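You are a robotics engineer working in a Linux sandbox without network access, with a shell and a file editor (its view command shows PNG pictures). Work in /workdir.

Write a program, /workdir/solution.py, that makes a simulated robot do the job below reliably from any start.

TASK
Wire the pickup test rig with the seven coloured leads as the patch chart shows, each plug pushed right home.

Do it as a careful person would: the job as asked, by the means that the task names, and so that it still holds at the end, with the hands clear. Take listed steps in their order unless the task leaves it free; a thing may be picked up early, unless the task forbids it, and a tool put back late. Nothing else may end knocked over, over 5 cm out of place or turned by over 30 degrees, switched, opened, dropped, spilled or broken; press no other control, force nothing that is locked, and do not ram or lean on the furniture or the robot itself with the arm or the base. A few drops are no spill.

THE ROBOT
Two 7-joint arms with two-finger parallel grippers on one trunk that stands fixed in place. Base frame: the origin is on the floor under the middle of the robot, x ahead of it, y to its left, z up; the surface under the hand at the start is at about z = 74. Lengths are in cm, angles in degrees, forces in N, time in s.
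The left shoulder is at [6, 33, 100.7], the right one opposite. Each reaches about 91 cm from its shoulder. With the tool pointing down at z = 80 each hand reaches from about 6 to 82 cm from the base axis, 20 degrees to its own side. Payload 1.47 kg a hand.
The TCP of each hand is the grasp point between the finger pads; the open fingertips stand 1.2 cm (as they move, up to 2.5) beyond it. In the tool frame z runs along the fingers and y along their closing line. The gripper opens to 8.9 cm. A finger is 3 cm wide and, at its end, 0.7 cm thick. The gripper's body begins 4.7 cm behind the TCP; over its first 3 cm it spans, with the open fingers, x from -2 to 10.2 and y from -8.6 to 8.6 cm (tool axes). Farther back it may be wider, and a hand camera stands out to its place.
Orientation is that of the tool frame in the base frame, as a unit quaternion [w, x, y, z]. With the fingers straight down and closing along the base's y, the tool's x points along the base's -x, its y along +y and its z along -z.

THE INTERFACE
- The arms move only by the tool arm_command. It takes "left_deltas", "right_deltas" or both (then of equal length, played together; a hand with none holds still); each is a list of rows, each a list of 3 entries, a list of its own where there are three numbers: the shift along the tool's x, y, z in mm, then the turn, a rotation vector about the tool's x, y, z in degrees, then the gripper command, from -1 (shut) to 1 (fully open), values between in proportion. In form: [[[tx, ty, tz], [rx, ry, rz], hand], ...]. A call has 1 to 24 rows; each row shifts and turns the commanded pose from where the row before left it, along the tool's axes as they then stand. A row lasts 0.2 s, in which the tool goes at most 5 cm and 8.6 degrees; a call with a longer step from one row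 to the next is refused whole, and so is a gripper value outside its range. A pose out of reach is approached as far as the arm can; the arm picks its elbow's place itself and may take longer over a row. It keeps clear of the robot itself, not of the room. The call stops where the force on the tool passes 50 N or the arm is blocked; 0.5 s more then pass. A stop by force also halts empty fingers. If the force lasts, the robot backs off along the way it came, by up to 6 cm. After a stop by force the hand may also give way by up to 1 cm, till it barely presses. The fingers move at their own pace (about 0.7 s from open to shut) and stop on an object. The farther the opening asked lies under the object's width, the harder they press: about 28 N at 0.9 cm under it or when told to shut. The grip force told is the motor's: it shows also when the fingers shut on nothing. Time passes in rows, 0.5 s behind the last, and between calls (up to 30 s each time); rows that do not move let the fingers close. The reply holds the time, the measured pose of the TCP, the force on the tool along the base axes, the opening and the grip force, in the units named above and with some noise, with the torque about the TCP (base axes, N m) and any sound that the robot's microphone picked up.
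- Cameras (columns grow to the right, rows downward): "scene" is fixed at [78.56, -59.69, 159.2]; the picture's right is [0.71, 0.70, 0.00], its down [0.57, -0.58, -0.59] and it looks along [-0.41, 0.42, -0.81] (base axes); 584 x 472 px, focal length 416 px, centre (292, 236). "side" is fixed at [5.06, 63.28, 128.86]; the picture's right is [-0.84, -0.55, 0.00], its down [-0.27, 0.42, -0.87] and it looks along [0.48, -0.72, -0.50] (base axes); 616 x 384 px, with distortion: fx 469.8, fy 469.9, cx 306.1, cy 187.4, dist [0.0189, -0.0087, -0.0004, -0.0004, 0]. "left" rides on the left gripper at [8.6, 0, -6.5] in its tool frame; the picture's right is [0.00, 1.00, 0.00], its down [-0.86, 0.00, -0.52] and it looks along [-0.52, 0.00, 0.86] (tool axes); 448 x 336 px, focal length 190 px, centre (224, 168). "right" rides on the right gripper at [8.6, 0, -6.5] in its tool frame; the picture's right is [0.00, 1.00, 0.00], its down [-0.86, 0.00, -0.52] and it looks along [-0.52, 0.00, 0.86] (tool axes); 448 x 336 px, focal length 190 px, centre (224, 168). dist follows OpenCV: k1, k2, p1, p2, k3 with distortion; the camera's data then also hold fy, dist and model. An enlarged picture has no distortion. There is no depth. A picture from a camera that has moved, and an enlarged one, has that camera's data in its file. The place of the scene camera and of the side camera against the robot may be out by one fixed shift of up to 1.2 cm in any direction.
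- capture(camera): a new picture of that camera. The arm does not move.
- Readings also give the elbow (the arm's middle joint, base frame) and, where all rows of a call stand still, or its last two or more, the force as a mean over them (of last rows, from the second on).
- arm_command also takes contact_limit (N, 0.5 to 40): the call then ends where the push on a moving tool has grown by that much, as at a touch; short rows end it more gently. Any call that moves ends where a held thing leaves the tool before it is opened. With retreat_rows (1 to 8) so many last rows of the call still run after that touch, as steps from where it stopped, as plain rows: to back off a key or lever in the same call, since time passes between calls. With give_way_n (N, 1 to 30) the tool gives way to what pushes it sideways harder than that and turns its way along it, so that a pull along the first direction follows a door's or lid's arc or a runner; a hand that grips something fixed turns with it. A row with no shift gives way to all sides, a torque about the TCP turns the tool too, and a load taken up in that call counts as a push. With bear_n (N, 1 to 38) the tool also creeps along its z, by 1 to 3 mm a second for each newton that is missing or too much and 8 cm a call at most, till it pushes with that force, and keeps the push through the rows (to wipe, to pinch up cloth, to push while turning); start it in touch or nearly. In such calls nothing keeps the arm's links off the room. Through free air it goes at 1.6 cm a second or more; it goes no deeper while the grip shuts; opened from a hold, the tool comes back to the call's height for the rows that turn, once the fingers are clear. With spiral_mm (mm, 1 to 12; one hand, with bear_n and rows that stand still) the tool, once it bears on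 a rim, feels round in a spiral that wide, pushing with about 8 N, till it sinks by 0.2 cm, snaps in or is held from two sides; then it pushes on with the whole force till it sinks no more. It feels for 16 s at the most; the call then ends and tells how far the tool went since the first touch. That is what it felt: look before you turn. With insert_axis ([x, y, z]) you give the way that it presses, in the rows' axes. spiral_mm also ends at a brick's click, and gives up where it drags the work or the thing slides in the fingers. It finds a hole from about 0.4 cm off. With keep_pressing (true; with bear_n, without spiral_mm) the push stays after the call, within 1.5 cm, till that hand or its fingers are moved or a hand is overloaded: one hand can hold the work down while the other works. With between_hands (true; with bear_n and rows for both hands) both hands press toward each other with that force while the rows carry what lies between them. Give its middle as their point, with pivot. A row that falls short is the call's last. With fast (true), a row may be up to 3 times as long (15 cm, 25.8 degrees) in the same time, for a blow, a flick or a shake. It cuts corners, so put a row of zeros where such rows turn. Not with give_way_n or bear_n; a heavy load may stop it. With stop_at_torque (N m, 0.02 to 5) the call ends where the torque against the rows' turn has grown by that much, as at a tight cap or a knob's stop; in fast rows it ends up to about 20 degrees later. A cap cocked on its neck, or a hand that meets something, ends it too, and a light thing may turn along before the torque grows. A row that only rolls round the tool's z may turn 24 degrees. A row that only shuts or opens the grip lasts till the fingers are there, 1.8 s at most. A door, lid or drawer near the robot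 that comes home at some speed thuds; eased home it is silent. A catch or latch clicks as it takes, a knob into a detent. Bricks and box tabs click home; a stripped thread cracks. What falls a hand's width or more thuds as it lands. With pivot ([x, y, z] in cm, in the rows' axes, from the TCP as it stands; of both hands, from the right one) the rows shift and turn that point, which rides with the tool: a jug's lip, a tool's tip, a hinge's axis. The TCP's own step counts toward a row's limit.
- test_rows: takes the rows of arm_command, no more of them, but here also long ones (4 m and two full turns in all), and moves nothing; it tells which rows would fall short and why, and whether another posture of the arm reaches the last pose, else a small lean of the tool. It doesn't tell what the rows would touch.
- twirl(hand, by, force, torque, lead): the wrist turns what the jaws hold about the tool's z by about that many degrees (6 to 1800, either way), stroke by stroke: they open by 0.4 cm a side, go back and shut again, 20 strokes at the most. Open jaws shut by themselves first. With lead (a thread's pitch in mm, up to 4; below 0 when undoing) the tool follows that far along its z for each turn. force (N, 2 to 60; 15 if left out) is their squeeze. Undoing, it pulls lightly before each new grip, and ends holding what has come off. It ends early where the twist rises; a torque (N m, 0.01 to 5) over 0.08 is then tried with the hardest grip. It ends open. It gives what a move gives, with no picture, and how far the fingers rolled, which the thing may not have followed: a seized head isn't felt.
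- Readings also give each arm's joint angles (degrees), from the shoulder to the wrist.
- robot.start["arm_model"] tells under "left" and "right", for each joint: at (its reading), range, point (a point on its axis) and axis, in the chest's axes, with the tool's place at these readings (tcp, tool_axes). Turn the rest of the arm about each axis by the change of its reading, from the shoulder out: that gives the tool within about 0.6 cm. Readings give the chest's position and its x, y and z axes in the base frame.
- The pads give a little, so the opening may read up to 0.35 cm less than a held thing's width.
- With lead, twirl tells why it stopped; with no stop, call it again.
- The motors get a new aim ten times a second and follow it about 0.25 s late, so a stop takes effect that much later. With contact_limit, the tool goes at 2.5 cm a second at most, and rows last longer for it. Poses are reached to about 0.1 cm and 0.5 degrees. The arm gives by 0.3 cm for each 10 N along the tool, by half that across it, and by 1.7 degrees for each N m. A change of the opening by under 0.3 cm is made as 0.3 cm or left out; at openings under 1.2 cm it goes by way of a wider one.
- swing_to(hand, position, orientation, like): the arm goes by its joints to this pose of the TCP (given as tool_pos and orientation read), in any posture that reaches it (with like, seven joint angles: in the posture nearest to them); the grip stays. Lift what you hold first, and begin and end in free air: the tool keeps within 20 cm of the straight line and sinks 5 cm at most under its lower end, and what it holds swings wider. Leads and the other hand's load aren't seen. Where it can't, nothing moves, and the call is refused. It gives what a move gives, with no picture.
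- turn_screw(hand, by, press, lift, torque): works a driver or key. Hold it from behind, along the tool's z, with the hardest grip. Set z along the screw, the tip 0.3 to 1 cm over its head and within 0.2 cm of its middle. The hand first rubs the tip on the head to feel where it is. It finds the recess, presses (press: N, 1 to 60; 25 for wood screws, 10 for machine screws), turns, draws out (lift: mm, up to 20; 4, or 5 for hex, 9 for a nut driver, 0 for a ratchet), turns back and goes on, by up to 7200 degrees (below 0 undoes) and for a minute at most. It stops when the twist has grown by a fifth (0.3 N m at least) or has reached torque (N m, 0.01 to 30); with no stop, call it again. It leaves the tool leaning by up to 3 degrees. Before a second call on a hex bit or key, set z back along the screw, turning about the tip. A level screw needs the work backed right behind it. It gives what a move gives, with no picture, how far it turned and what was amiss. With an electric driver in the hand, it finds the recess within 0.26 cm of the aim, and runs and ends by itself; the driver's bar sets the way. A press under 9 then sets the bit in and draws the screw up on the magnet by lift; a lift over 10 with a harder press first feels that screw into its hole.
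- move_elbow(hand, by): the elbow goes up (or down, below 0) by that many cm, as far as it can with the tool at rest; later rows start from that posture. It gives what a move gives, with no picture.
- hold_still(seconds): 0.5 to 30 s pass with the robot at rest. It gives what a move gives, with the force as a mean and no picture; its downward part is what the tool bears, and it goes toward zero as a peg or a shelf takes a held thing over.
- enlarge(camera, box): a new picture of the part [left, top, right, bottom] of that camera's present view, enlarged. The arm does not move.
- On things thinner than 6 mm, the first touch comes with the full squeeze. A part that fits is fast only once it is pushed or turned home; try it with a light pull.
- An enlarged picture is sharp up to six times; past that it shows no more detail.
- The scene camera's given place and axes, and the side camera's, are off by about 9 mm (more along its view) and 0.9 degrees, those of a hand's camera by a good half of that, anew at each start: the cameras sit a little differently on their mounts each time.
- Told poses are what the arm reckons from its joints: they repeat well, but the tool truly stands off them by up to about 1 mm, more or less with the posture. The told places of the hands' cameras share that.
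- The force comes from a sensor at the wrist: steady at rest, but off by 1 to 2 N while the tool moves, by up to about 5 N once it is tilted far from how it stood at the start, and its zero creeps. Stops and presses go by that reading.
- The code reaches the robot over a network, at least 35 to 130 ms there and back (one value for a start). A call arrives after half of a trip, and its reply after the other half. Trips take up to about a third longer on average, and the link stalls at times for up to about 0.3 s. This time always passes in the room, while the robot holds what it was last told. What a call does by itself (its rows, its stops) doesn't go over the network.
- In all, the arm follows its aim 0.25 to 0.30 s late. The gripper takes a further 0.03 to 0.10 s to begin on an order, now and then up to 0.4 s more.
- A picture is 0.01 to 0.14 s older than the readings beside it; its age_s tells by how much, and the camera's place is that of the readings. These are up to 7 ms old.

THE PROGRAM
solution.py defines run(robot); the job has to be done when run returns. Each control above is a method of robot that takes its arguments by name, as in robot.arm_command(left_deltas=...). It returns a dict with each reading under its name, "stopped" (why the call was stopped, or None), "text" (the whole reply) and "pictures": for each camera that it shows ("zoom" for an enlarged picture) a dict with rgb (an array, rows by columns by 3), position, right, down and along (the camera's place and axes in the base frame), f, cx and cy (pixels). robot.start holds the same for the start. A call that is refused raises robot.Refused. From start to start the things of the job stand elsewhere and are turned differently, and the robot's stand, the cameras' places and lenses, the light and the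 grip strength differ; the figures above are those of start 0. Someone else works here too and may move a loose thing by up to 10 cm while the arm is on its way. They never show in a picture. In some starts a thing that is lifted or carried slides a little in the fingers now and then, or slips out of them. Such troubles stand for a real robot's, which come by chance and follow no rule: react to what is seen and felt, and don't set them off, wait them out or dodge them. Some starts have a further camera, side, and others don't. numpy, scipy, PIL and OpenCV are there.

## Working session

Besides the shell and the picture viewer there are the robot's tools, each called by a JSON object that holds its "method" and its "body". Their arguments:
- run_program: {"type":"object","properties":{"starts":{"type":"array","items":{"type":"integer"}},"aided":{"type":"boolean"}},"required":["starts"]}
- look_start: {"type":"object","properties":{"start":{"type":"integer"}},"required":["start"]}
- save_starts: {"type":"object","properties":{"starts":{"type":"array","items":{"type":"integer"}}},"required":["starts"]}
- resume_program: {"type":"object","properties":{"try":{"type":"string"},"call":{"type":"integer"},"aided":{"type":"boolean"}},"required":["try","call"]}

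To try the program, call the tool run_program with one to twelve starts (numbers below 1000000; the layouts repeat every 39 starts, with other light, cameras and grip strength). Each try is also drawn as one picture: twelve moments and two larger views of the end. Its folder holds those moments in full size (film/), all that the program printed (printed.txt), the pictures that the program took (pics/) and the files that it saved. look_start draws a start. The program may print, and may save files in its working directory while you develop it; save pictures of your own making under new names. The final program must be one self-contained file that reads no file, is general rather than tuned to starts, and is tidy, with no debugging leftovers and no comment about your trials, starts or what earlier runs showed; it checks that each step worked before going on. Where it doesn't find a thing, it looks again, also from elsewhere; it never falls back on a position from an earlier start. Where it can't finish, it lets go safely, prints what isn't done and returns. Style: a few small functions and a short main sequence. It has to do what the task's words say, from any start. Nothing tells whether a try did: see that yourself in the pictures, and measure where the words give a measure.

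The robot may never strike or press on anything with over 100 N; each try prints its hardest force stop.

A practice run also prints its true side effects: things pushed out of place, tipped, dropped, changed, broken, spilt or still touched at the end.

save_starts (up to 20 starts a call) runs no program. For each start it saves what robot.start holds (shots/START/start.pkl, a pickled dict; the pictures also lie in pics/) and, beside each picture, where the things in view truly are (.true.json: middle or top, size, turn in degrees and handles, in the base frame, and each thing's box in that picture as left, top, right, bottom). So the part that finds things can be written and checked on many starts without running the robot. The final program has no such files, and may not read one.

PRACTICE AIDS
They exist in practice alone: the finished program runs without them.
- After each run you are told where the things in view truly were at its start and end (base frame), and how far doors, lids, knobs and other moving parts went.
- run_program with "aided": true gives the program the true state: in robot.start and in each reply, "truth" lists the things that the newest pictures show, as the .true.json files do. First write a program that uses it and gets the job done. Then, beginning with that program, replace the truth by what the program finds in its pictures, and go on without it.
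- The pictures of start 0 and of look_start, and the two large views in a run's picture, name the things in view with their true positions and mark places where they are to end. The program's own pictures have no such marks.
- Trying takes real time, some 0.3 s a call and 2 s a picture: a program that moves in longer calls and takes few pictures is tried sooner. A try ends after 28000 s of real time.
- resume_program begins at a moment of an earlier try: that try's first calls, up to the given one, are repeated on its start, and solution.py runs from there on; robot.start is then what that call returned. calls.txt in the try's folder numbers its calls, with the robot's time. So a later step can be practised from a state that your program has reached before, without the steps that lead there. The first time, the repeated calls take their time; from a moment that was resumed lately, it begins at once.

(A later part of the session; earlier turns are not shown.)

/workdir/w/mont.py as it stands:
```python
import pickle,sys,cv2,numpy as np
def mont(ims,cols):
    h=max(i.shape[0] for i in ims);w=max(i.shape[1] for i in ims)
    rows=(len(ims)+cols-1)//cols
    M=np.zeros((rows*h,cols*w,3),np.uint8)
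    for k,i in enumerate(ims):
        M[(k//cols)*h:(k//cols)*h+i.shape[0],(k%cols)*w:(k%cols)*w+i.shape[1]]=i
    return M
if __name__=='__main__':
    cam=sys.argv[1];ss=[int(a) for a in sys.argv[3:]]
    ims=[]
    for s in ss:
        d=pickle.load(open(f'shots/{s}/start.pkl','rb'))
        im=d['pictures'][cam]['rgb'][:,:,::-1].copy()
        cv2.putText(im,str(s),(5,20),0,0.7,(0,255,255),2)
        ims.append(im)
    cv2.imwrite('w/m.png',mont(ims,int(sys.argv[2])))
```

View /workdir/w/m1.png

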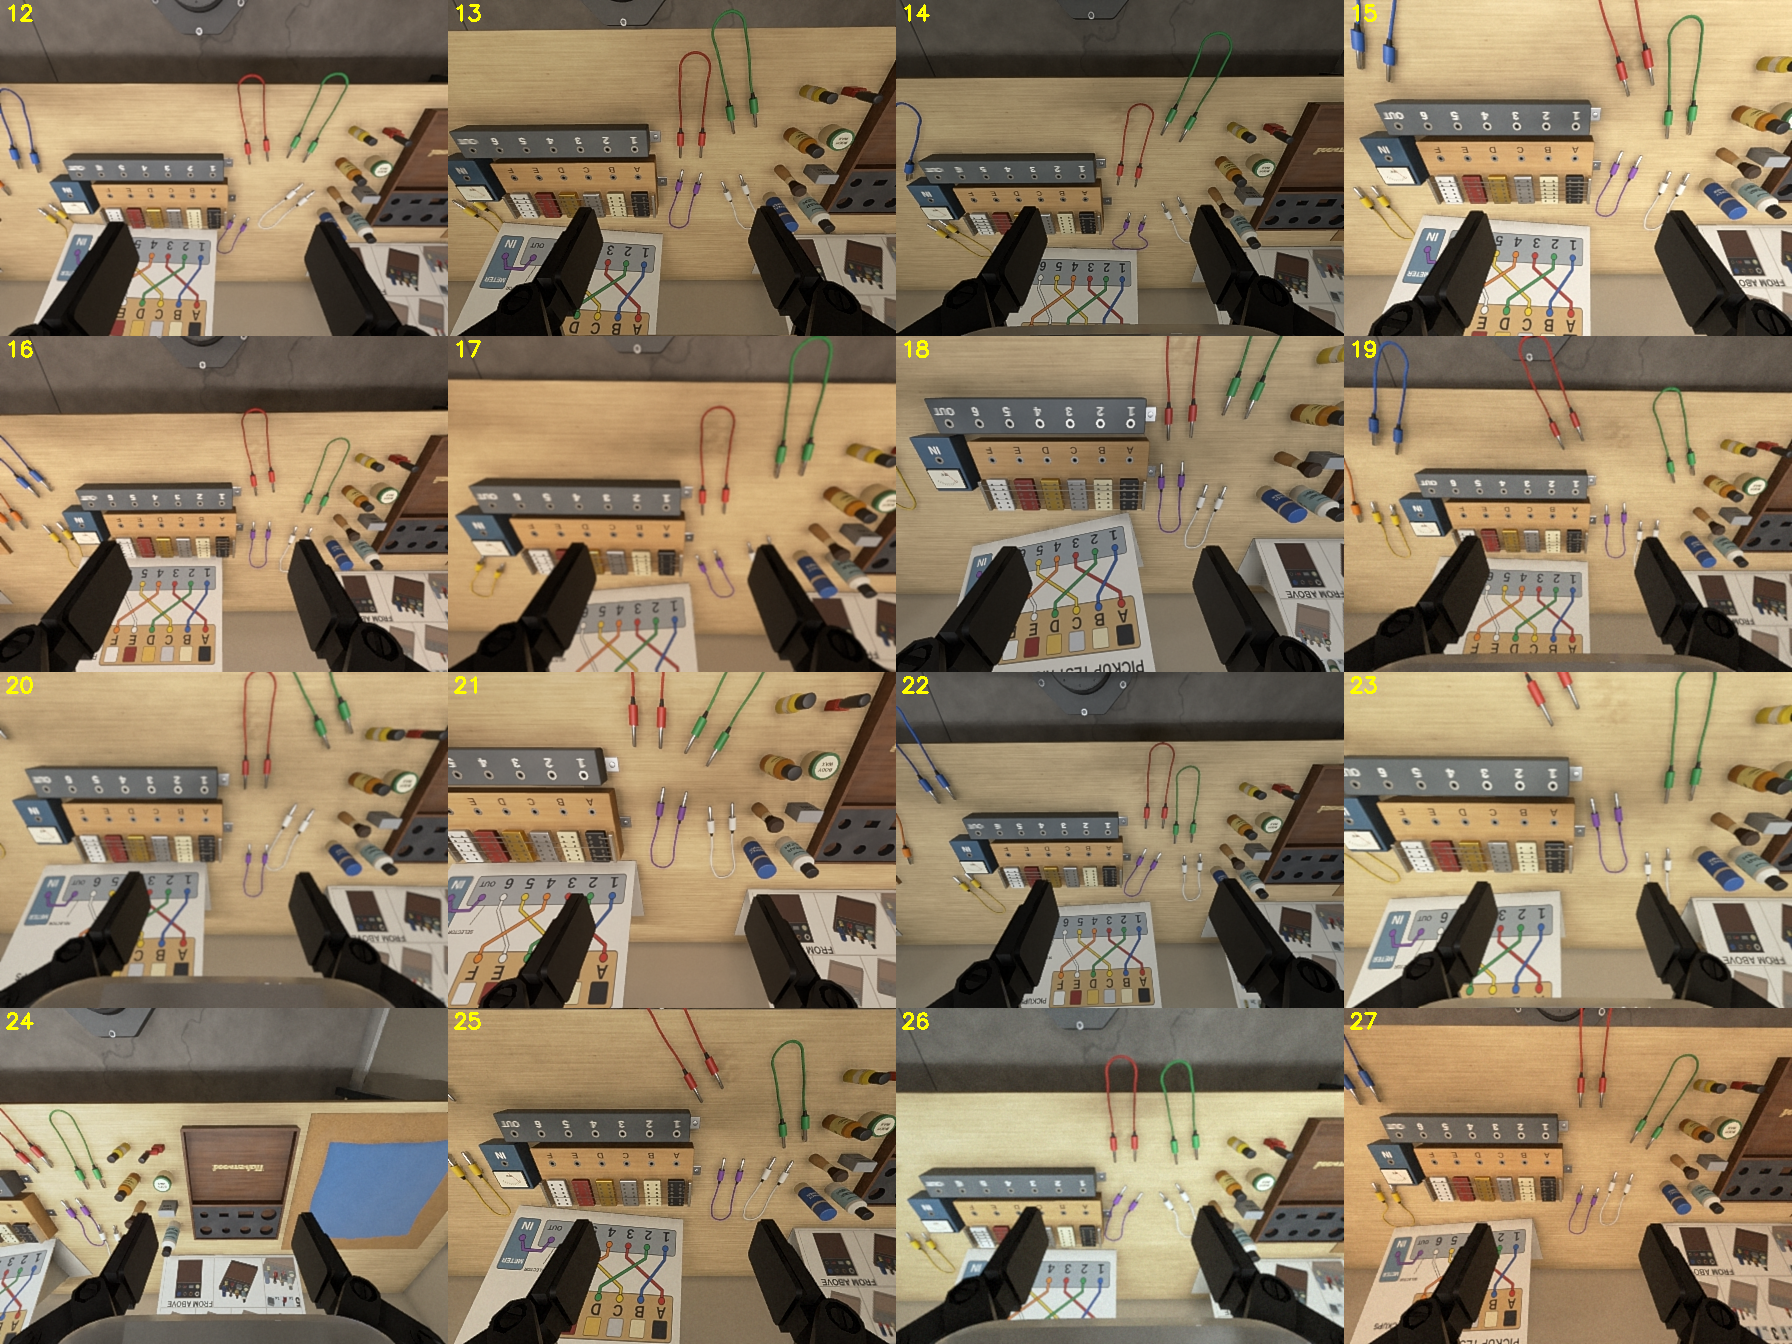

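View /workdir/w/m2.png

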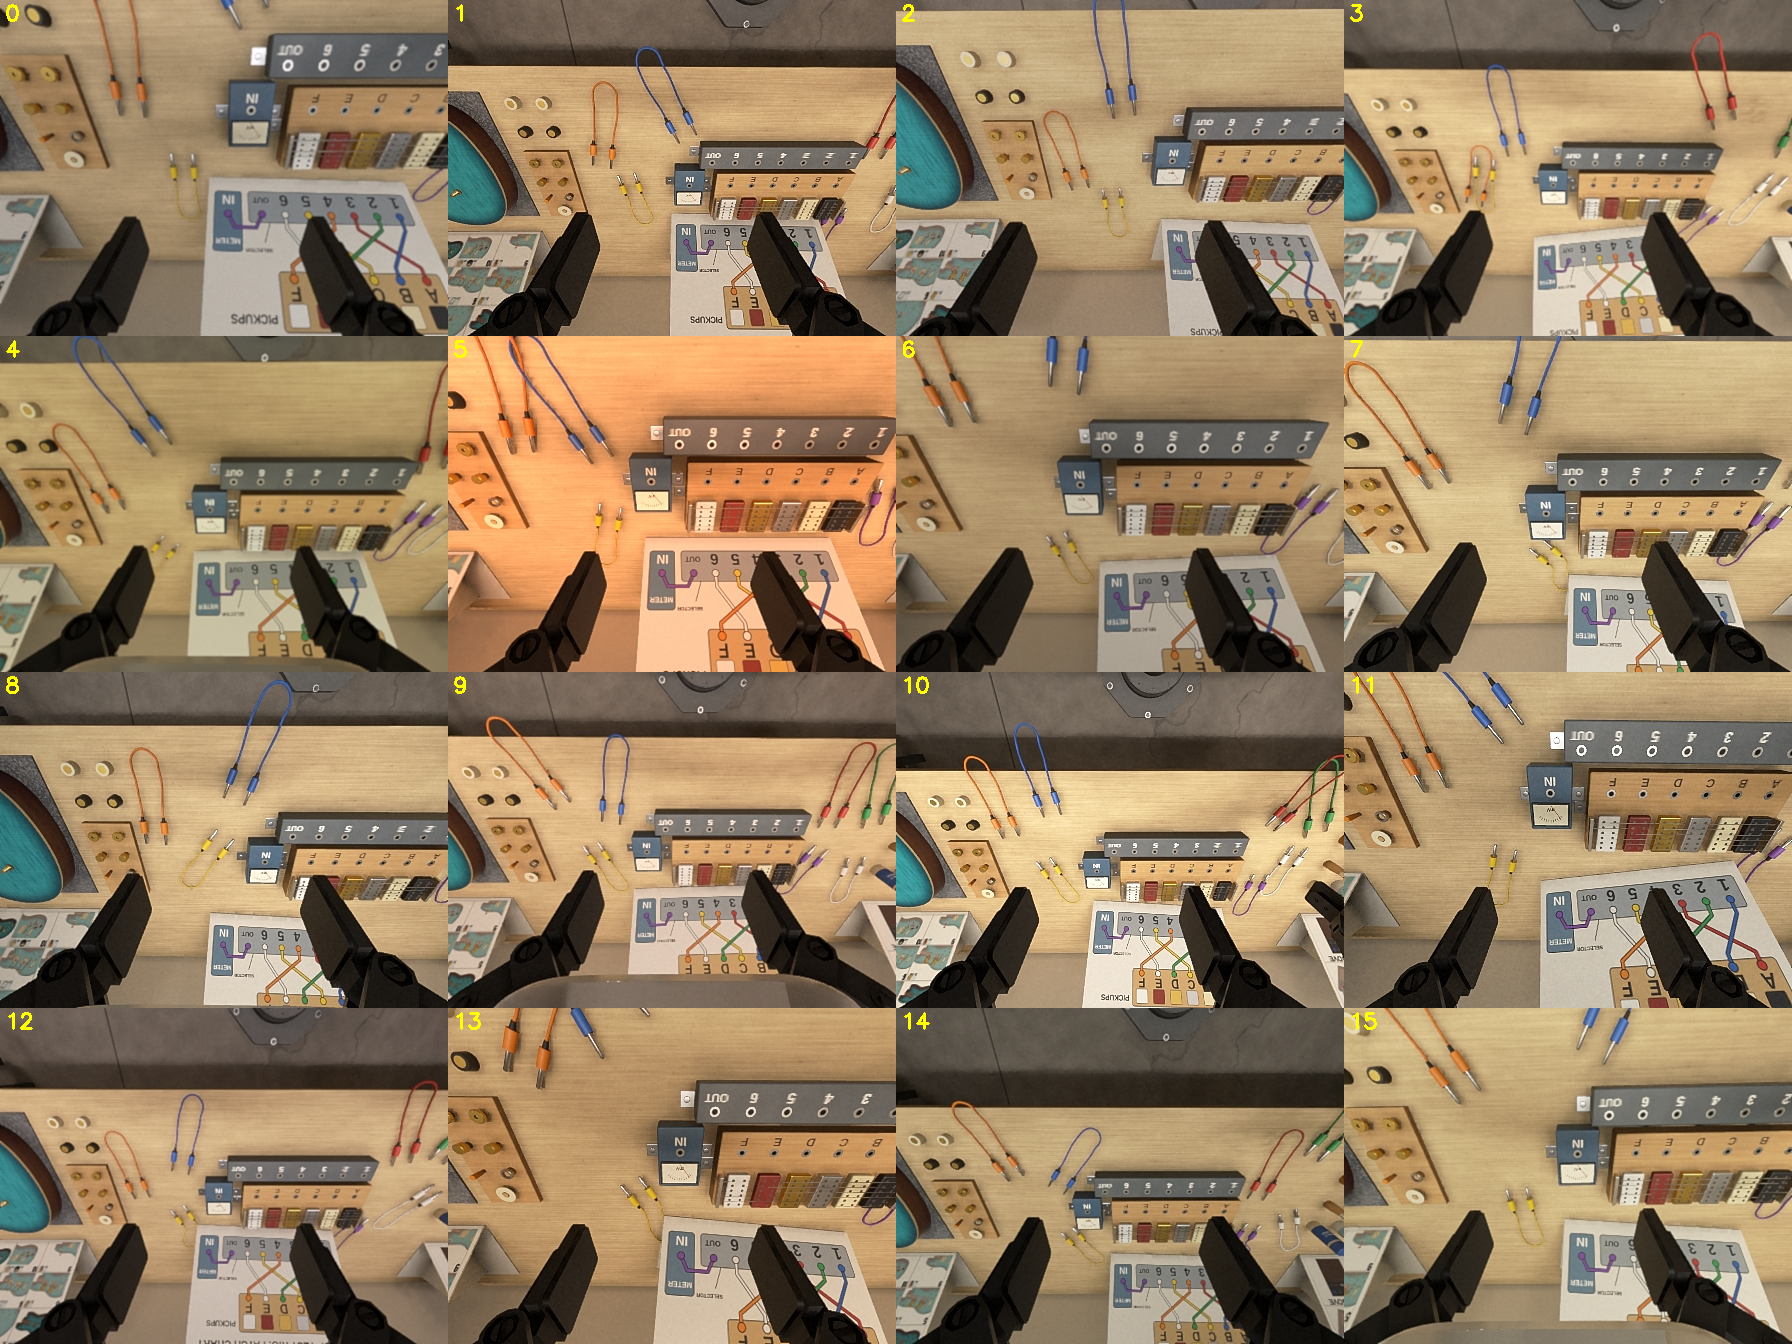

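```bash
cd /workdir; cat > w/rng.py <<'E'
import json,pickle,numpy as np,collections
from scipy.spatial.transform import Rotation as Ro
np.set_printoptions(precision=2,suppress=True,linewidth=200)
A=collections.defaultdict(list)
for s in range(39):
    seen={}
    d=pickle.load(open(f'shots/{s}/start.pkl','rb'))
    for c in d['pictures']:
        for t in json.load(open(f'shots/{s}/pics/000_{c}.true.json'))['things']:
            seen[(t['name'],tuple(t['centre']))]=t
    for (n,c),t in seen.items(): A[n].append(list(c)+[t.get('yaw',0)])
    out=[]
    for h in ('left','right'):
        q=d[h+'_orientation'];R=Ro.from_quat(q[1:]+q[:1]).as_matrix();p=d['pictures'][h]
        out+=[np.array(d[h+'_tool_pos']),R.T@(p['position']-d[h+'_tool_pos']),R.T@p['along'],p['f']]
    print(s,list(d['pictures']).count('side'),*out,d['chest position'],[p['rgb'].shape[:2] for p in d['pictures'].values()][1:3], [('dist' in p) for p in d['pictures'].values()])
for n,v in A.items():
    v=np.array(v);print(n,len(v),v.min(0),v.max(0))
E
python3 w/rng.py
```

```text
0 1 [ 38.98   3.03 109.94] [ 8.69 -0.11 -6.45] [-0.52  0.    0.86] 190.1 [ 50.04 -35.19 101.68] [ 8.66 -0.14 -6.54] [-0.52 -0.    0.86] 190.1 [0.0, -0.01, 100.72] [(336, 448), (336, 448)] [False, False, False, True]
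1 1 [ 39.02   3.1  106.04] [ 8.63 -0.09 -6.43] [-0.52  0.    0.86] 190.1 [ 41.04 -35.09 107.39] [ 8.61 -0.12 -6.5 ] [-0.52  0.    0.86] 190.1 [-0.01, 0.02, 100.71] [(336, 448), (336, 448)] [False, False, False, True]
2 1 [ 39.1    2.91 105.51] [ 8.67  0.04 -6.45] [-0.52 -0.    0.86] 190.1 [ 43.76 -46.82 105.96] [ 8.7   0.04 -6.5 ] [-0.52  0.    0.86] 190.1 [-0.0, -0.01, 100.69] [(336, 448), (336, 448)] [False, False, False, True]
3 1 [ 50.07   8.67 107.33] [ 8.69 -0.03 -6.48] [-0.52  0.    0.86] 190.1 [ 40.63 -22.17 108.69] [ 8.73 -0.06 -6.55] [-0.52  0.    0.86] 190.1 [-0.03, -0.01, 100.69] [(336, 448), (336, 448)] [False, False, False, True]
4 1 [ 41.93  19.61 108.59] [ 8.69  0.06 -6.46] [-0.52 -0.    0.86] 190.1 [ 42.68 -17.99 102.93] [ 8.71  0.05 -6.55] [-0.52 -0.    0.86] 190.1 [0.0, -0.01, 100.71] [(336, 448), (336, 448)] [False, False, False, True]
5 1 [ 42.23  18.98 105.03] [ 8.67 -0.07 -6.48] [-0.52 -0.    0.86] 190.1 [ 44.69 -12.   101.01] [ 8.65 -0.12 -6.54] [-0.52 -0.    0.86] 190.1 [-0.0, -0.01, 100.69] [(336, 448), (336, 448)] [False, False, False, True]
6 1 [ 35.18  17.23 109.91] [ 8.59  0.05 -6.44] [-0.52 -0.    0.86] 190.1 [ 43.88 -14.76 101.13] [ 8.63  0.07 -6.48] [-0.52 -0.    0.86] 190.1 [0.0, 0.0, 100.69] [(336, 448), (336, 448)] [False, False, False, True]
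7 1 [ 42.91  17.29 104.77] [ 8.68  0.03 -6.46] [-0.52  0.    0.86] 190.1 [ 42.88 -17.38  99.94] [ 8.7  -0.04 -6.51] [-0.52  0.    0.86] 190.1 [0.01, 0.0, 100.71] [(336, 448), (336, 448)] [False, False, False, True]
8 1 [ 38.75   5.55 106.86] [ 8.6   0.04 -6.49] [-0.52  0.    0.86] 190.1 [ 42.59 -39.12 102.89] [ 8.58  0.07 -6.53] [-0.52 -0.    0.86] 190.1 [0.01, -0.01, 100.71] [(336, 448), (336, 448)] [False, False, False, True]
9 1 [ 36.06  15.37 109.73] [ 8.65  0.08 -6.44] [-0.52 -0.    0.86] 190.1 [ 36.14 -15.03 108.61] [ 8.64  0.08 -6.53] [-0.52 -0.    0.86] 190.1 [0.0, 0.0, 100.7] [(336, 448), (336, 448)] [False, False, False, True]
10 1 [ 44.15  14.06 100.57] [ 8.67  0.04 -6.44] [-0.52  0.    0.86] 190.1 [ 35.81 -15.83 109.76] [ 8.67  0.08 -6.53] [-0.52  0.    0.86] 190.1 [-0.01, -0.01, 100.71] [(336, 448), (336, 448)] [False, False, False, True]
11 1 [ 40.21  22.85 105.88] [ 8.53  0.01 -6.46] [-0.52 -0.    0.86] 190.1 [ 44.45 -12.96 100.85] [ 8.52  0.03 -6.51] [-0.52 -0.    0.86] 190.1 [0.03, 0.0, 100.7] [(336, 448), (336, 448)] [False, False, False, True]
12 1 [ 37.51  11.2  108.19] [ 8.59 -0.07 -6.46] [-0.52 -0.    0.85] 190.1 [ 38.93 -25.01 109.91] [ 8.58 -0.11 -6.52] [-0.52 -0.    0.85] 190.1 [-0.01, -0.01, 100.69] [(336, 448), (336, 448)] [False, False, False, True]
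13 1 [ 41.32  20.98 102.93] [ 8.74 -0.01 -6.48] [-0.52  0.    0.86] 190.1 [ 50.6  -22.02  99.01] [ 8.78 -0.03 -6.53] [-0.52 -0.    0.86] 190.1 [0.0, -0.0, 100.71] [(336, 448), (336, 448)] [False, False, False, True]
14 1 [ 44.92  11.38 104.01] [ 8.71 -0.01 -6.47] [-0.52  0.    0.86] 190.1 [ 40.32 -22.66 108.01] [ 8.73 -0.05 -6.5 ] [-0.52  0.    0.86] 190.1 [-0.01, -0.01, 100.69] [(336, 448), (336, 448)] [False, False, False, True]
15 1 [ 40.34  22.71 103.32] [ 8.6   0.1  -6.44] [-0.52 -0.    0.86] 190.1 [ 44.49 -12.67  99.57] [ 8.58  0.08 -6.51] [-0.52 -0.    0.86] 190.1 [-0.0, -0.0, 100.71] [(336, 448), (336, 448)] [False, False, False, True]
16 1 [ 38.22   8.51 108.85] [ 8.69  0.08 -6.47] [-0.52 -0.    0.86] 190.1 [ 38.98 -24.95 105.54] [ 8.72  0.07 -6.49] [-0.52  0.    0.86] 190.1 [-0.0, 0.0, 100.7] [(336, 448), (336, 448)] [False, False, False, True]
17 1 [43.83 14.85 99.14] [ 8.65 -0.05 -6.46] [-0.52 -0.    0.86] 190.1 [ 40.85 -21.76 108.7 ] [ 8.61 -0.1  -6.52] [-0.52  0.    0.86] 190.1 [-0.01, 0.0, 100.69] [(336, 448), (336, 448)] [False, False, False, True]
18 1 [ 51.08   1.49 105.88] [ 8.62 -0.11 -6.48] [-0.52 -0.    0.86] 190.1 [ 42.7  -33.84 100.74] [ 8.6  -0.11 -6.54] [-0.52 -0.    0.86] 190.1 [-0.01, 0.01, 100.71] [(336, 448), (336, 448)] [False, False, False, True]
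19 1 [ 43.17  16.71 106.51] [ 8.62  0.06 -6.43] [-0.52  0.    0.86] 190.1 [ 41.89 -19.81 105.24] [ 8.58  0.11 -6.45] [-0.52  0.    0.86] 190.1 [-0.01, 0.0, 100.71] [(336, 448), (336, 448)] [False, False, False, True]
20 1 [ 46.23   2.27 106.21] [ 8.57 -0.02 -6.43] [-0.52  0.    0.86] 190.1 [ 38.6  -34.26 107.49] [ 8.5  -0.03 -6.53] [-0.52  0.    0.86] 190.1 [0.01, 0.0, 100.67] [(336, 448), (336, 448)] [False, False, False, True]
21 1 [ 55.34  32.71 102.63] [ 8.54 -0.04 -6.47] [-0.52  0.    0.86] 190.1 [ 47.33 -13.58 100.14] [ 8.52 -0.02 -6.52] [-0.52  0.    0.86] 190.1 [-0.0, 0.0, 100.71] [(336, 448), (336, 448)] [False, False, False, True]
22 1 [ 35.04  17.38 109.89] [ 8.65  0.07 -6.49] [-0.52 -0.    0.86] 190.1 [ 40.64 -22.13 104.66] [ 8.39  0.05 -6.12] [-0.52 -0.    0.85] 190.1 [0.01, 0.01, 100.71] [(336, 448), (336, 448)] [False, False, False, True]
23 1 [49.02 21.01 99.79] [ 8.67  0.08 -6.44] [-0.52 -0.    0.86] 190.1 [ 41.42 -20.55 104.89] [ 8.7   0.1  -6.55] [-0.52 -0.    0.86] 190.1 [-0.0, -0.0, 100.7] [(336, 448), (336, 448)] [False, False, False, True]
24 1 [ 41.87  50.8  106.05] [ 8.49  0.12 -6.22] [-0.52  0.    0.86] 190.1 [ 26.35 -67.54 109.44] [ 8.69  0.13 -6.52] [-0.52 -0.    0.86] 190.1 [-0.01, 0.0, 100.7] [(336, 448), (336, 448)] [False, False, False, True]
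25 1 [ 40.13  23.09 105.59] [ 8.56  0.06 -6.48] [-0.52  0.    0.86] 190.1 [ 38.26  -8.41 109.01] [ 8.56  0.09 -6.53] [-0.52  0.    0.86] 190.1 [0.01, 0.02, 100.71] [(336, 448), (336, 448)] [False, False, False, True]
26 1 [ 43.32  16.34 103.18] [ 8.66 -0.06 -6.46] [-0.52  0.    0.86] 190.1 [ 41.21 -21.03 109.44] [ 8.63 -0.09 -6.52] [-0.52  0.    0.86] 190.1 [-0.01, 0.0, 100.7] [(336, 448), (336, 448)] [False, False, False, True]
27 1 [ 39.    3.3 108.7] [ 8.55  0.02 -6.46] [-0.52  0.    0.86] 190.1 [ 35.11 -30.09 109.87] [ 8.53  0.02 -6.55] [-0.52  0.    0.86] 190.1 [0.01, 0.01, 100.71] [(336, 448), (336, 448)] [False, False, False, True]
28 1 [ 44.72  11.98 103.28] [ 8.56  0.01 -6.44] [-0.52 -0.    0.86] 190.1 [ 56.41 -26.17  99.49] [ 8.52  0.01 -6.54] [-0.52 -0.    0.86] 190.1 [-0.01, 0.01, 100.7] [(336, 448), (336, 448)] [False, False, False, True]
29 1 [43.62 15.4  99.35] [ 8.58 -0.05 -6.46] [-0.52 -0.    0.86] 190.1 [ 43.99 -30.97 102.64] [ 8.57 -0.1  -6.5 ] [-0.52  0.    0.86] 190.1 [0.02, 0.01, 100.71] [(336, 448), (336, 448)] [False, False, False, True]
30 1 [ 42.7   17.82 106.83] [ 8.66  0.06 -6.46] [-0.52  0.    0.86] 190.1 [ 42.7  -17.62 107.73] [ 8.7   0.08 -6.52] [-0.52 -0.    0.86] 190.1 [-0.01, 0.02, 100.7] [(336, 448), (336, 448)] [False, False, False, True]
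31 1 [ 38.52   6.93 105.76] [ 8.73  0.01 -6.41] [-0.52  0.    0.86] 190.1 [ 46.9  -32.69  99.66] [ 8.74 -0.01 -6.52] [-0.52  0.    0.86] 190.1 [-0.0, 0.01, 100.71] [(336, 448), (336, 448)] [False, False, False, True]
32 1 [ 45.81  65.86 108.64] [ 8.67  0.09 -6.48] [-0.52  0.    0.86] 190.1 [ 43.13 -26.27 105.52] [ 8.79  0.05 -6.5 ] [-0.52  0.    0.86] 190.1 [0.02, 0.0, 100.71] [(336, 448), (336, 448)] [False, False, False, True]
33 1 [ 45.14  10.17 102.67] [ 8.52 -0.01 -6.45] [-0.52 -0.    0.86] 190.1 [ 40.76 -21.94 106.85] [ 8.52  0.   -6.51] [-0.52 -0.    0.86] 190.1 [0.0, 0.0, 100.69] [(336, 448), (336, 448)] [False, False, False, True]
34 1 [ 42.32  18.74 104.82] [ 8.57 -0.02 -6.46] [-0.52  0.    0.86] 190.1 [ 44.61 -12.23 100.94] [ 8.52  0.02 -6.52] [-0.52  0.    0.86] 190.1 [0.01, 0.0, 100.71] [(336, 448), (336, 448)] [False, False, False, True]
35 1 [ 42.8   17.58 105.27] [ 8.63 -0.1  -6.45] [-0.52  0.    0.86] 190.1 [ 43.06 -17.02 106.62] [ 8.61 -0.08 -6.53] [-0.52 -0.    0.86] 190.1 [0.01, 0.0, 100.71] [(336, 448), (336, 448)] [False, False, False, True]
36 1 [ 47.7   63.36 101.07] [ 8.63  0.06 -6.46] [-0.52  0.    0.86] 190.1 [ 41.37 -20.7  105.86] [ 8.64  0.08 -6.52] [-0.52  0.    0.86] 190.1 [-0.0, -0.01, 100.69] [(336, 448), (336, 448)] [False, False, False, True]
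37 1 [ 44.22  13.65 105.13] [ 8.65  0.05 -6.47] [-0.52 -0.    0.86] 190.1 [ 41.69 -20.13 105.86] [ 8.72  0.11 -6.53] [-0.52 -0.    0.86] 190.1 [-0.0, 0.01, 100.71] [(336, 448), (336, 448)] [False, False, False, True]
38 1 [44.9  11.14 99.59] [ 8.52 -0.01 -6.47] [-0.52  0.    0.86] 190.1 [ 40.34 -22.7  108.5 ] [ 8.52  0.03 -6.52] [-0.52 -0.    0.86] 190.1 [0.0, 0.01, 100.71] [(336, 448), (336, 448)] [False, False, False, True]
green patch lead 39 [23.2 15.8 74.   0. ] [46.6 43.7 74.4  0. ]
green plug 78 [  30.9   16.2   74.7 -118. ] [ 56.5  49.2  74.7 -54. ]
red patch lead 39 [25.1  2.  73.8  0. ] [50.  32.1 74.7  0. ]
red plug 78 [  33.     4.6   74.7 -117. ] [ 59.9  35.3  74.7 -56. ]
white patch lead 39 [57.3 15.7 74.3  0. ] [85.1 45.1 74.5  0. ]
white plug 78 [47.4 14.9 74.7 56. ] [ 75.5  48.5  74.7 125. ]
purple patch lead 39 [61.9  6.7 74.3  0. ] [83.4 35.7 74.4  0. ]
purple plug 78 [52.1  6.6 74.7 63. ] [ 75.4  38.2  74.7 113. ]
blue patch lead 39 [ 22.9 -47.7  73.8   0. ] [49.1 -3.2 74.4  0. ]
blue plug 78 [  31.7  -48.2   74.7 -125. ] [ 58.5  -5.7  74.7 -45. ]
orange patch lead 39 [ 27.3 -58.5  74.    0. ] [ 56.4 -33.   74.4   0. ]
```

```bash
cd /workdir; cat > w/base.py <<'E'
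import numpy as np, cv2, pickle, time
from scipy.spatial.transform import Rotation as Ro
np.set_printoptions(precision=2,suppress=True,linewidth=200)
def pose(r,h):
    q=r[h+'_orientation']
    return np.array(r[h+'_tool_pos'],float),Ro.from_quat(list(q[1:])+[q[0]]).as_matrix()
def rows_to(p,R,p1,R1,g,step=4.5,turn=8.0):
    rv=Ro.from_matrix(R.T@R1).as_rotvec()
    n=int(max(1,np.ceil(np.linalg.norm(p1-p)/step),np.ceil(np.degrees(np.linalg.norm(rv))/turn)))
    rows=[]
    for i in range(n):
        Ri=R@Ro.from_rotvec(rv*i/n).as_matrix()
        rows.append([(Ri.T@(p1-p)*10/n).tolist(),np.degrees(rv/n).tolist(),g])
    return rows
class B:
    def __init__(s,robot):
        s.r=robot;s.last=robot.start;s.g={'left':1,'right':1}
    def go(s,h,p1,R1=None,g=None,step=4.5,turn=8.0,**kw):
        p,R=pose(s.last,h)
        if R1 is None:R1=R
        if g is not None:s.g[h]=g
        rows=rows_to(p,R,np.array(p1,float),R1,s.g[h],step,turn)
        for i in range(0,len(rows),24):
            s.last=s.r.arm_command(**{h+'_deltas':rows[i:i+24]},**kw)
            if s.last['stopped']:print('STOP',s.last['stopped']);break
        return s.last
DOWN=np.array([[-1,0,0],[0,1,0],[0,0,-1.]])
def ori(yaw=0,pitch=0):
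    return Ro.from_euler('z',yaw,degrees=True).as_matrix()@DOWN@Ro.from_euler('y',pitch,degrees=True).as_matrix()
E
cat w/base.py > solution.py; cat >> solution.py <<'E'
def run(robot):
    b=B(robot)
    print([m for m in dir(robot) if not m.startswith('_')])
    t=time.time()
    r=b.go('right',[40,-55,105]);print(r['text'],list(r['pictures']),time.time()-t)
    r=b.go('left',[45,-10,105],ori(0,0));print(r['text'],list(r['pictures']),time.time()-t)
    r=robot.enlarge(camera='left',box=[112,60,336,228]);print(r['text'],list(r['pictures']),time.time()-t)
    print({k:v for k,v in r['pictures']['zoom'].items() if k!='rgb'},r['pictures']['zoom']['rgb'].shape)
    r=robot.enlarge(camera='side',box=[150,30,400,240]);print(time.time()-t)
    print({k:v for k,v in r['pictures']['zoom'].items() if k!='rgb'},r['pictures']['zoom']['rgb'].shape)
    r=robot.enlarge(camera='side',box=[170,200,380,360])
    r=b.go('left',[42,15,85],ori(0,0),g=-0.3);print(r['text'],list(r['pictures']),time.time()-t)
    r=robot.enlarge(camera='left',box=[150,30,300,150])
    r=robot.capture(camera='side');print(r['text'])
    r=robot.capture(camera='scene')
    r=b.go('left',[45,15,85],ori(0,-45),g=-0.3);print(r['text'],list(r['pictures']),time.time()-t)
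    r=robot.capture(camera='side')
    r=robot.capture(camera='scene')
    print(robot.test_rows(left_deltas=[[[0,0,0],[0,90,0],1]])['text'])
E
```

```text
(no output)
```

{"method": "run_program", "body": {"starts": [0], "aided": true}}

```text
start 0: the program ran to its end; ended at 8 s after 13 calls; force stops 0; side effects: none; picture: runs/003_start0/film.png
truly, at the start (base frame, cm): green patch lead middle [30.7, 19.5, 74.4]; green plug middle [39.1, 24.6, 74.7], turned -70.0 degrees; green plug middle [40.3, 21.8, 74.7], turned -67.0 degrees; red patch lead middle [32.6, 14.9, 74.3]; red plug middle [42.6, 15.8, 74.7], turned -93.0 degrees; red plug middle [41.8, 11.8, 74.7], turned -96.0 degrees; white patch lead middle [60.1, 26.1, 74.3]; white plug middle [50.8, 29.5, 74.7], turned 82.0 degrees; white plug middle [50.2, 25.4, 74.7], turned 82.0 degrees; purple patch lead middle [65.8, 11.5, 74.3]; purple plug middle [57.4, 16.9, 74.7], turned 69.0 degrees; purple plug middle [55.9, 12.9, 74.7], turned 69.0 degrees; blue patch lead middle [26.7, -38.1, 74.3]; blue plug middle [33.6, -31.0, 74.7], turned -56.0 degrees; blue plug middle [35.9, -34.5, 74.7], turned -56.0 degrees; orange patch lead middle [38.1, -50.1, 74.3]
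truly, at the end (base frame, cm): green patch lead middle [30.7, 19.5, 74.4]; green plug middle [39.1, 24.6, 74.7], turned -70.0 degrees; green plug middle [40.3, 21.8, 74.7], turned -67.0 degrees; red patch lead middle [32.6, 14.9, 74.3]; red plug middle [42.6, 15.8, 74.7], turned -93.0 degrees; red plug middle [41.8, 11.8, 74.7], turned -96.0 degrees; white patch lead middle [60.1, 26.1, 74.3]; white plug middle [50.8, 29.5, 74.7], turned 82.0 degrees; white plug middle [50.2, 25.4, 74.7], turned 82.0 degrees; purple patch lead middle [65.8, 11.5, 74.3]; purple plug middle [57.4, 16.9, 74.7], turned 69.0 degrees; purple plug middle [55.9, 12.9, 74.7], turned 69.0 degrees; blue patch lead middle [26.7, -38.1, 74.3]; blue plug middle [33.6, -31.0, 74.7], turned -56.0 degrees; blue plug middle [35.9, -34.5, 74.7], turned -56.0 degrees; orange patch lead middle [38.1, -50.1, 74.3]
ht_moment: [-0.01, 0.02, 0.0]
right_finger_gap: 8.87
right_finger_force: 0.1
right_joint angles: [-90.9, -23.6, 48.2, 117.6, 17.7, 79.1, 131.3]
right_elbow: [10.02, -24.49, 129.0]
left joints allow a turn about the tool's z of: [50.0, -320.0]
chest position: [-0.01, -0.01, 100.72]
chest axes: [[1.0, 0.0, 0.0001], [0.0, 1.0, 0.0], [-0.0001, 0.0, 1.0]] [] 0.8209426403045654
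2.00 times; it has an f, cx and cy of its own ['zoom'] 1.087592363357544
{'position': array([ 36.28, -10.12, 111.46]), 'right': array([0., 1., 0.]), 'down': array([ 0.86, -0.  ,  0.52]), 'along': array([ 0.52, -0.  , -0.86]), 'f': 380.1, 'cx': 224.0, 'cy': 216.0, 'age_s': 0.024} (336, 448, 3)
1.5227863788604736
{'position': array([  5.06,  63.28, 128.86]), 'right': array([-0.84, -0.55,  0.  ]), 'down': array([-0.27,  0.42, -0.87]), 'along': array([ 0.48, -0.72, -0.5 ]), 'f': 863.2, 'cx': 364.8, 'cy': 288.2, 'age_s': 0.102} (385, 616, 3)
t: 5.6
left_tool_pos: [42.01, 15.0, 84.98]
left_orientation: [0.001, 0.001, 1.0, 0.0]
left_force: [0.5, -0.4, 0.0]
left_moment: [0.07, 0.08, -0.01]
left_finger_gap: 3.09
left_finger_force: 0.0
left_joint angles: [24.5, -2.2, 2.1, 140.7, 0.0, 41.4, -153.5]
left_elbow: [9.69, 31.11, 130.21]
right_tool_pos: [39.99, -55.01, 105.05]
right_orientation: [0.001, 0.0, 1.0, 0.001]
right_force: [0.2, -0.1, 0.0]
right_moment: [0.01, 0.03, -0.01]
right_finger_gap: 8.87
right_finger_force: 0.0
right_joint angles: [-90.9, -23.5, 48.2, 117.6, 17.7, 79.1, 131.3]
right_elbow: [10.01, -24.58, 129.0]
left joints allow a turn about the tool's z of: [20.0, -330.0]
chest position: [0.0, -0.01, 100.72]
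chest axes: [[1.0, 0.0, 0.0], [0.0, 1.0, 0.0], [0.0, 0.0, 1.0]] [] 2.3738203048706055
taken
t: 8.0
left_tool_pos: [45.05, 15.0, 84.97]
left_orientation: [0.384, -0.003, 0.924, -0.001]
left_force: [-1.1, 1.6, -0.3]
left_moment: [-0.18, -0.15, -0.15]
left_finger_gap: 3.09
left_finger_force: 0.0
left_joint angles: [7.4, -4.9, 18.8, 150.8, -114.1, 18.6, -44.2]
left_elbow: [8.21, 30.98, 130.3]
right_tool_pos: [39.99, -55.01, 105.05]
right_orientation: [0.001, 0.0, 1.0, 0.0]
right_force: [0.1, 0.0, -0.1]
right_moment: [0.0, 0.03, 0.0]
right_finger_gap: 8.87
right_finger_force: 0.1
right_joint angles: [-90.9, -23.5, 48.2, 117.6, 17.7, 79.1, 131.3]
right_elbow: [10.01, -24.58, 129.0]
left joints allow a turn about the tool's z of: [130.0, -220.0]
chest position: [0.0, -0.01, 100.72]
chest axes: [[1.0, 0.0, 0.0], [0.0, 1.0, 0.0], [0.0, 0.0, 1.0]] [] 3.7379791736602783
every row is in reach
```

```bash
cd /workdir; ls runs/003_start0 runs/003_start0/*/; head -3 runs/003_start0/printed.txt; cat runs/003_start0/calls.txt | cut -c1-200; python3 -c "
import sys;sys.path.insert(0,'w')
from mont import *
import glob
fs=sorted(glob.glob('runs/003_start0/pics/*.png'));print(fs)
cv2.imwrite('w/m.png',mont([cv2.imread(f) for f in fs if '000_' not in f],3))"
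```

```text
runs/003_start0:
calls.txt
film
film.png
pics
printed.txt
solution.py

runs/003_start0/film/:
00_0s.png
01_0s.png
02_6s.png
03_6s.png
04_6s.png
05_6s.png
06_6s.png
07_8s.png
08_8s.png
09_8s.png
10_8s.png
11_8s.png

runs/003_start0/pics/:
000_left.json
000_left.png
000_right.json
000_right.png
000_scene.json
000_scene.png
000_side.json
000_side.png
003_zoom.json
003_zoom.png
004_zoom.json
004_zoom.png
005_zoom.json
005_zoom.png
008_zoom.json
008_zoom.png
009_side.json
009_side.png
010_scene.json
010_scene.png
012_side.json
012_side.png
013_scene.json
013_scene.png
['Refused', 'start']
t: 1.6
left_tool_pos: [38.99, 3.04, 109.93]
1 1.6 s arm_command
2 3.1 s arm_command
3 3.2 s enlarge
4 3.3 s enlarge
5 3.4 s enlarge
6 5.6 s arm_command
7 5.8 s enlarge
8 5.9 s capture
9 6.0 s capture
10 8.0 s arm_command
11 8.0 s capture
12 8.2 s capture
13 8.3 s test_rows
['runs/003_start0/pics/000_left.png', 'runs/003_start0/pics/000_right.png', 'runs/003_start0/pics/000_scene.png', 'runs/003_start0/pics/000_side.png', 'runs/003_start0/pics/003_zoom.png', 'runs/003_start0/pics/004_zoom.png', 'runs/003_start0/pics/005_zoom.png', 'runs/003_start0/pics/008_zoom.png', 'runs/003_start0/pics/009_side.png', 'runs/003_start0/pics/010_scene.png', 'runs/003_start0/pics/012_side.png', 'runs/003_start0/pics/013_scene.png']
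```

View /workdir/w/m.png

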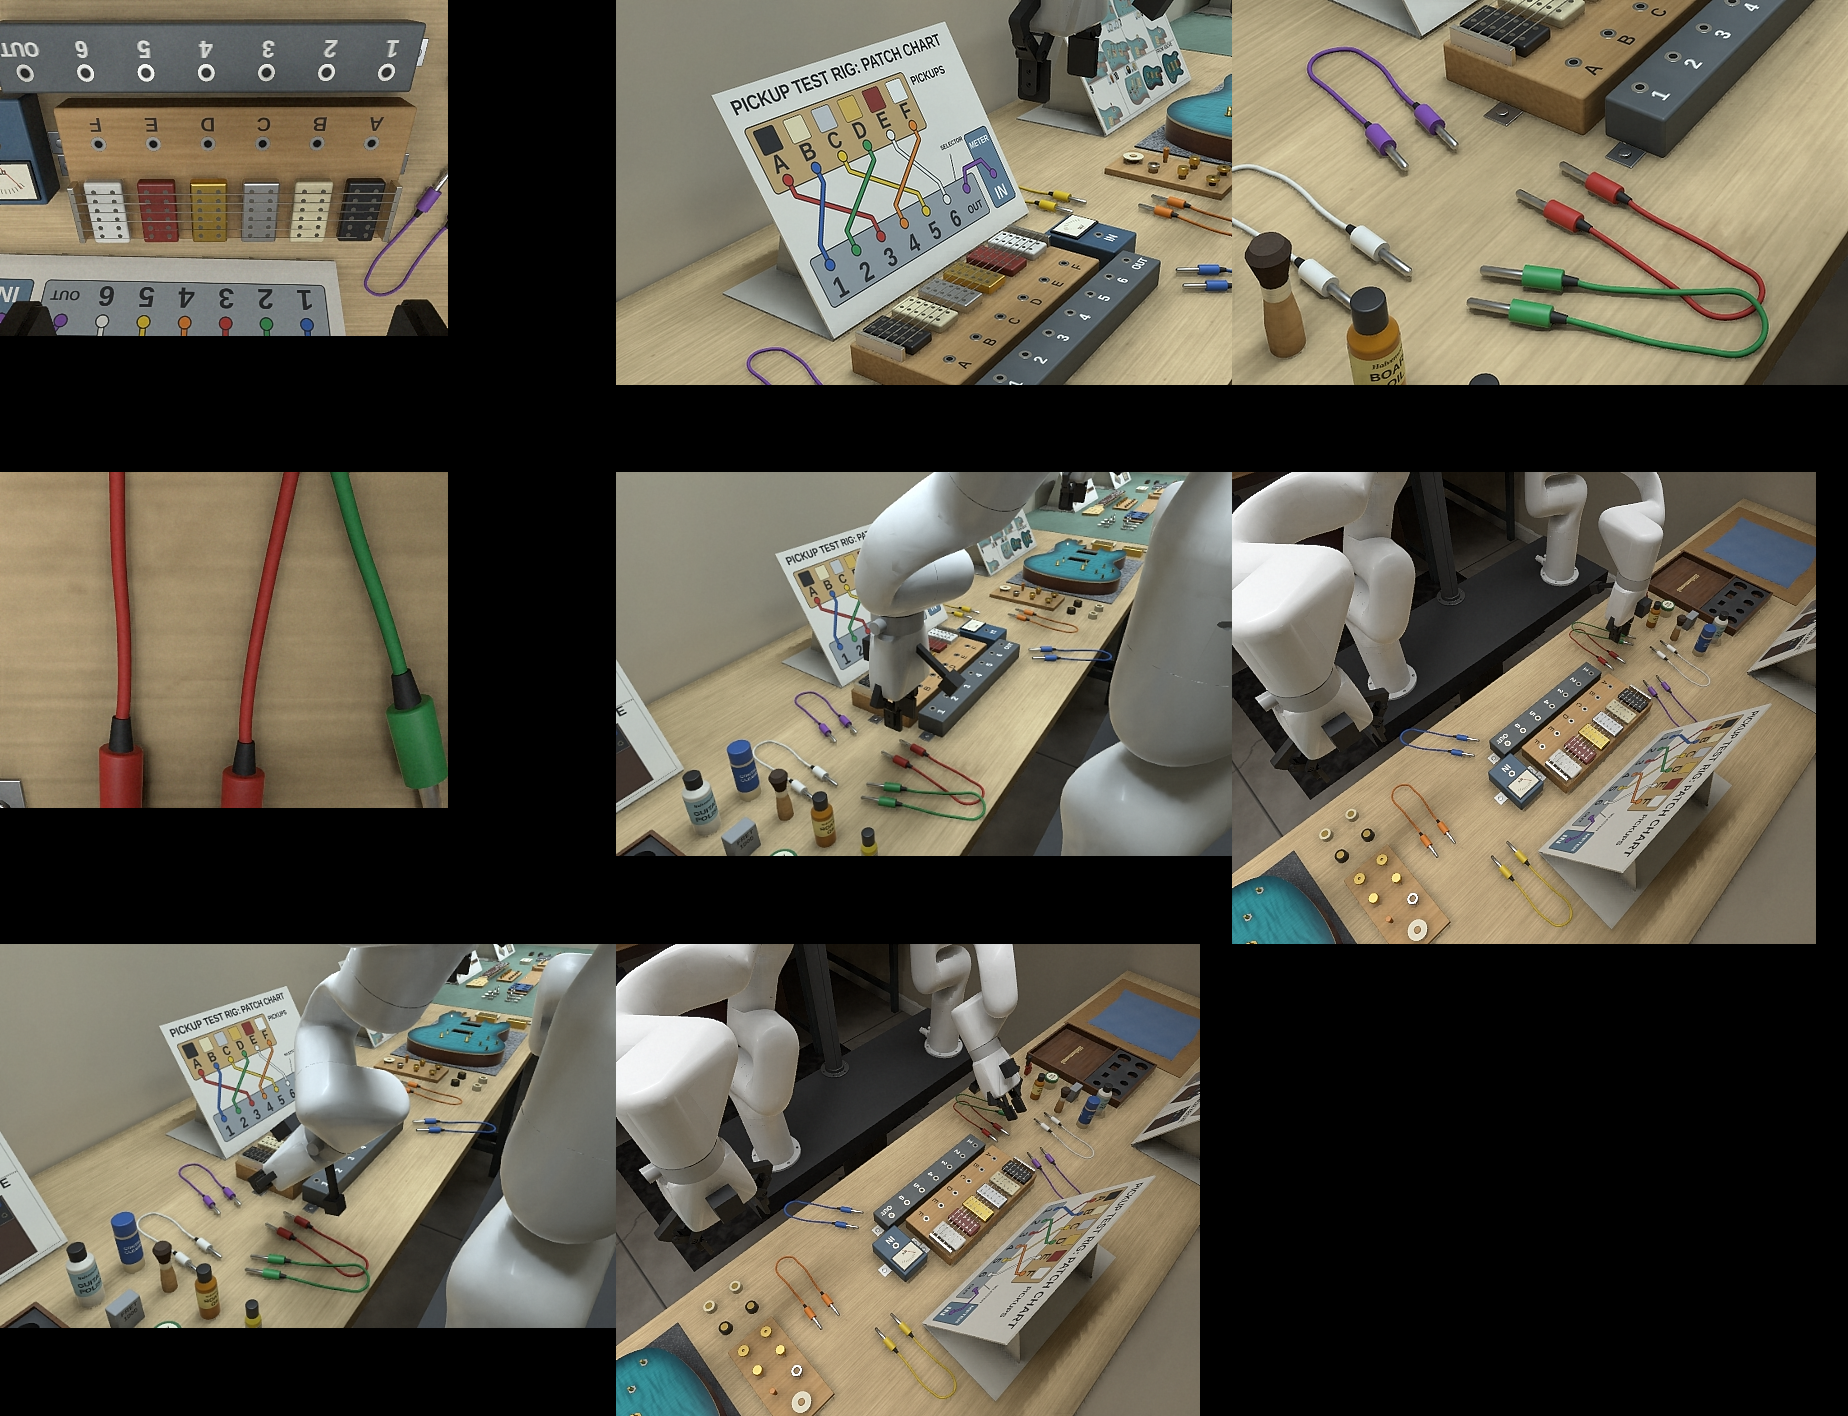

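```bash
cd /workdir; cat >> w/base.py <<'E'
def proj(c,P):
    d=np.asarray(P,float)-c['position']
    z=d@c['along']
    return np.stack([c['cx']+c['f']*(d@c['right'])/z,c['cy']+c['f']*(d@c['down'])/z],-1)
def frame(z,x):
    z=np.array(z,float);z/=np.linalg.norm(z);x=np.array(x,float);x-=z*(x@z);x/=np.linalg.norm(x)
    return np.stack([x,np.cross(z,x),z],1)
def quat(R):
    q=Ro.from_matrix(R).as_quat();return [q[3],q[0],q[1],q[2]]
def camof(r,h):
    p,R=pose(r,h)
    return dict(position=p+R@[8.6,0,-6.5],right=R@[0,1,0],down=R@[-.8556,0,-.5176],along=R@[-.5176,0,.8556],f=190.1,cx=224,cy=168)
def zoom_at(robot,r,h,P,k):
    u=proj(camof(r,h),P);w,hh=224/k,168/k
    u=np.clip(u,[w,hh],[448-w,336-hh])
    return robot.enlarge(camera=h,box=[u[0]-w,u[1]-hh,u[0]+w,u[1]+hh])['pictures']['zoom']
def swing(b,h,p,R,**kw):
    b.last=b.r.swing_to(hand=h,position=list(map(float,p)),orientation=list(map(float,quat(R))),**kw);return b.last
E
cat w/base.py > solution.py; cat >> solution.py <<'E'
def run(robot):
    b=B(robot)
    r=b.go('left',[42,10,100],ori(0,0),g=-0.68)
    # right camera looks along +y at the left hand
    Rr=frame([0,0.8556,0.5176],[0,-0.5176,0.8556])
    Rr=frame([0,0.8556,-0.5176],[0,-0.5176,-0.8556])
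    r=swing(b,'right',[40,-22,102],frame([0,1,0],[0,0,1]));print(r['text'])
    P=np.array([42,10,106.])
    z=zoom_at(robot,r,'right',P+[-3,0,0],3);print(z['position'],z['along'],proj(z,[42,10,100]),z['f'])
    z=zoom_at(robot,r,'right',[42,10,100],6);print(proj(z,[42,10,100]),z['f'])
    r=b.go('left',[42,10,100],ori(90,0),g=-0.68)
    z=zoom_at(robot,r,'right',P,3);print(proj(z,[42,10,100]),z['f'])
    z=zoom_at(robot,r,'right',[42,10,100],6);print(proj(z,[42,10,100]),z['f'])
    r=b.go('left',[42,10,100],ori(90,0),g=-0.2)
    z=zoom_at(robot,r,'right',P,3);print(proj(z,[42,10,100]),z['f'])
    robot.capture(camera='left')
E
```

```text
(no output)
```

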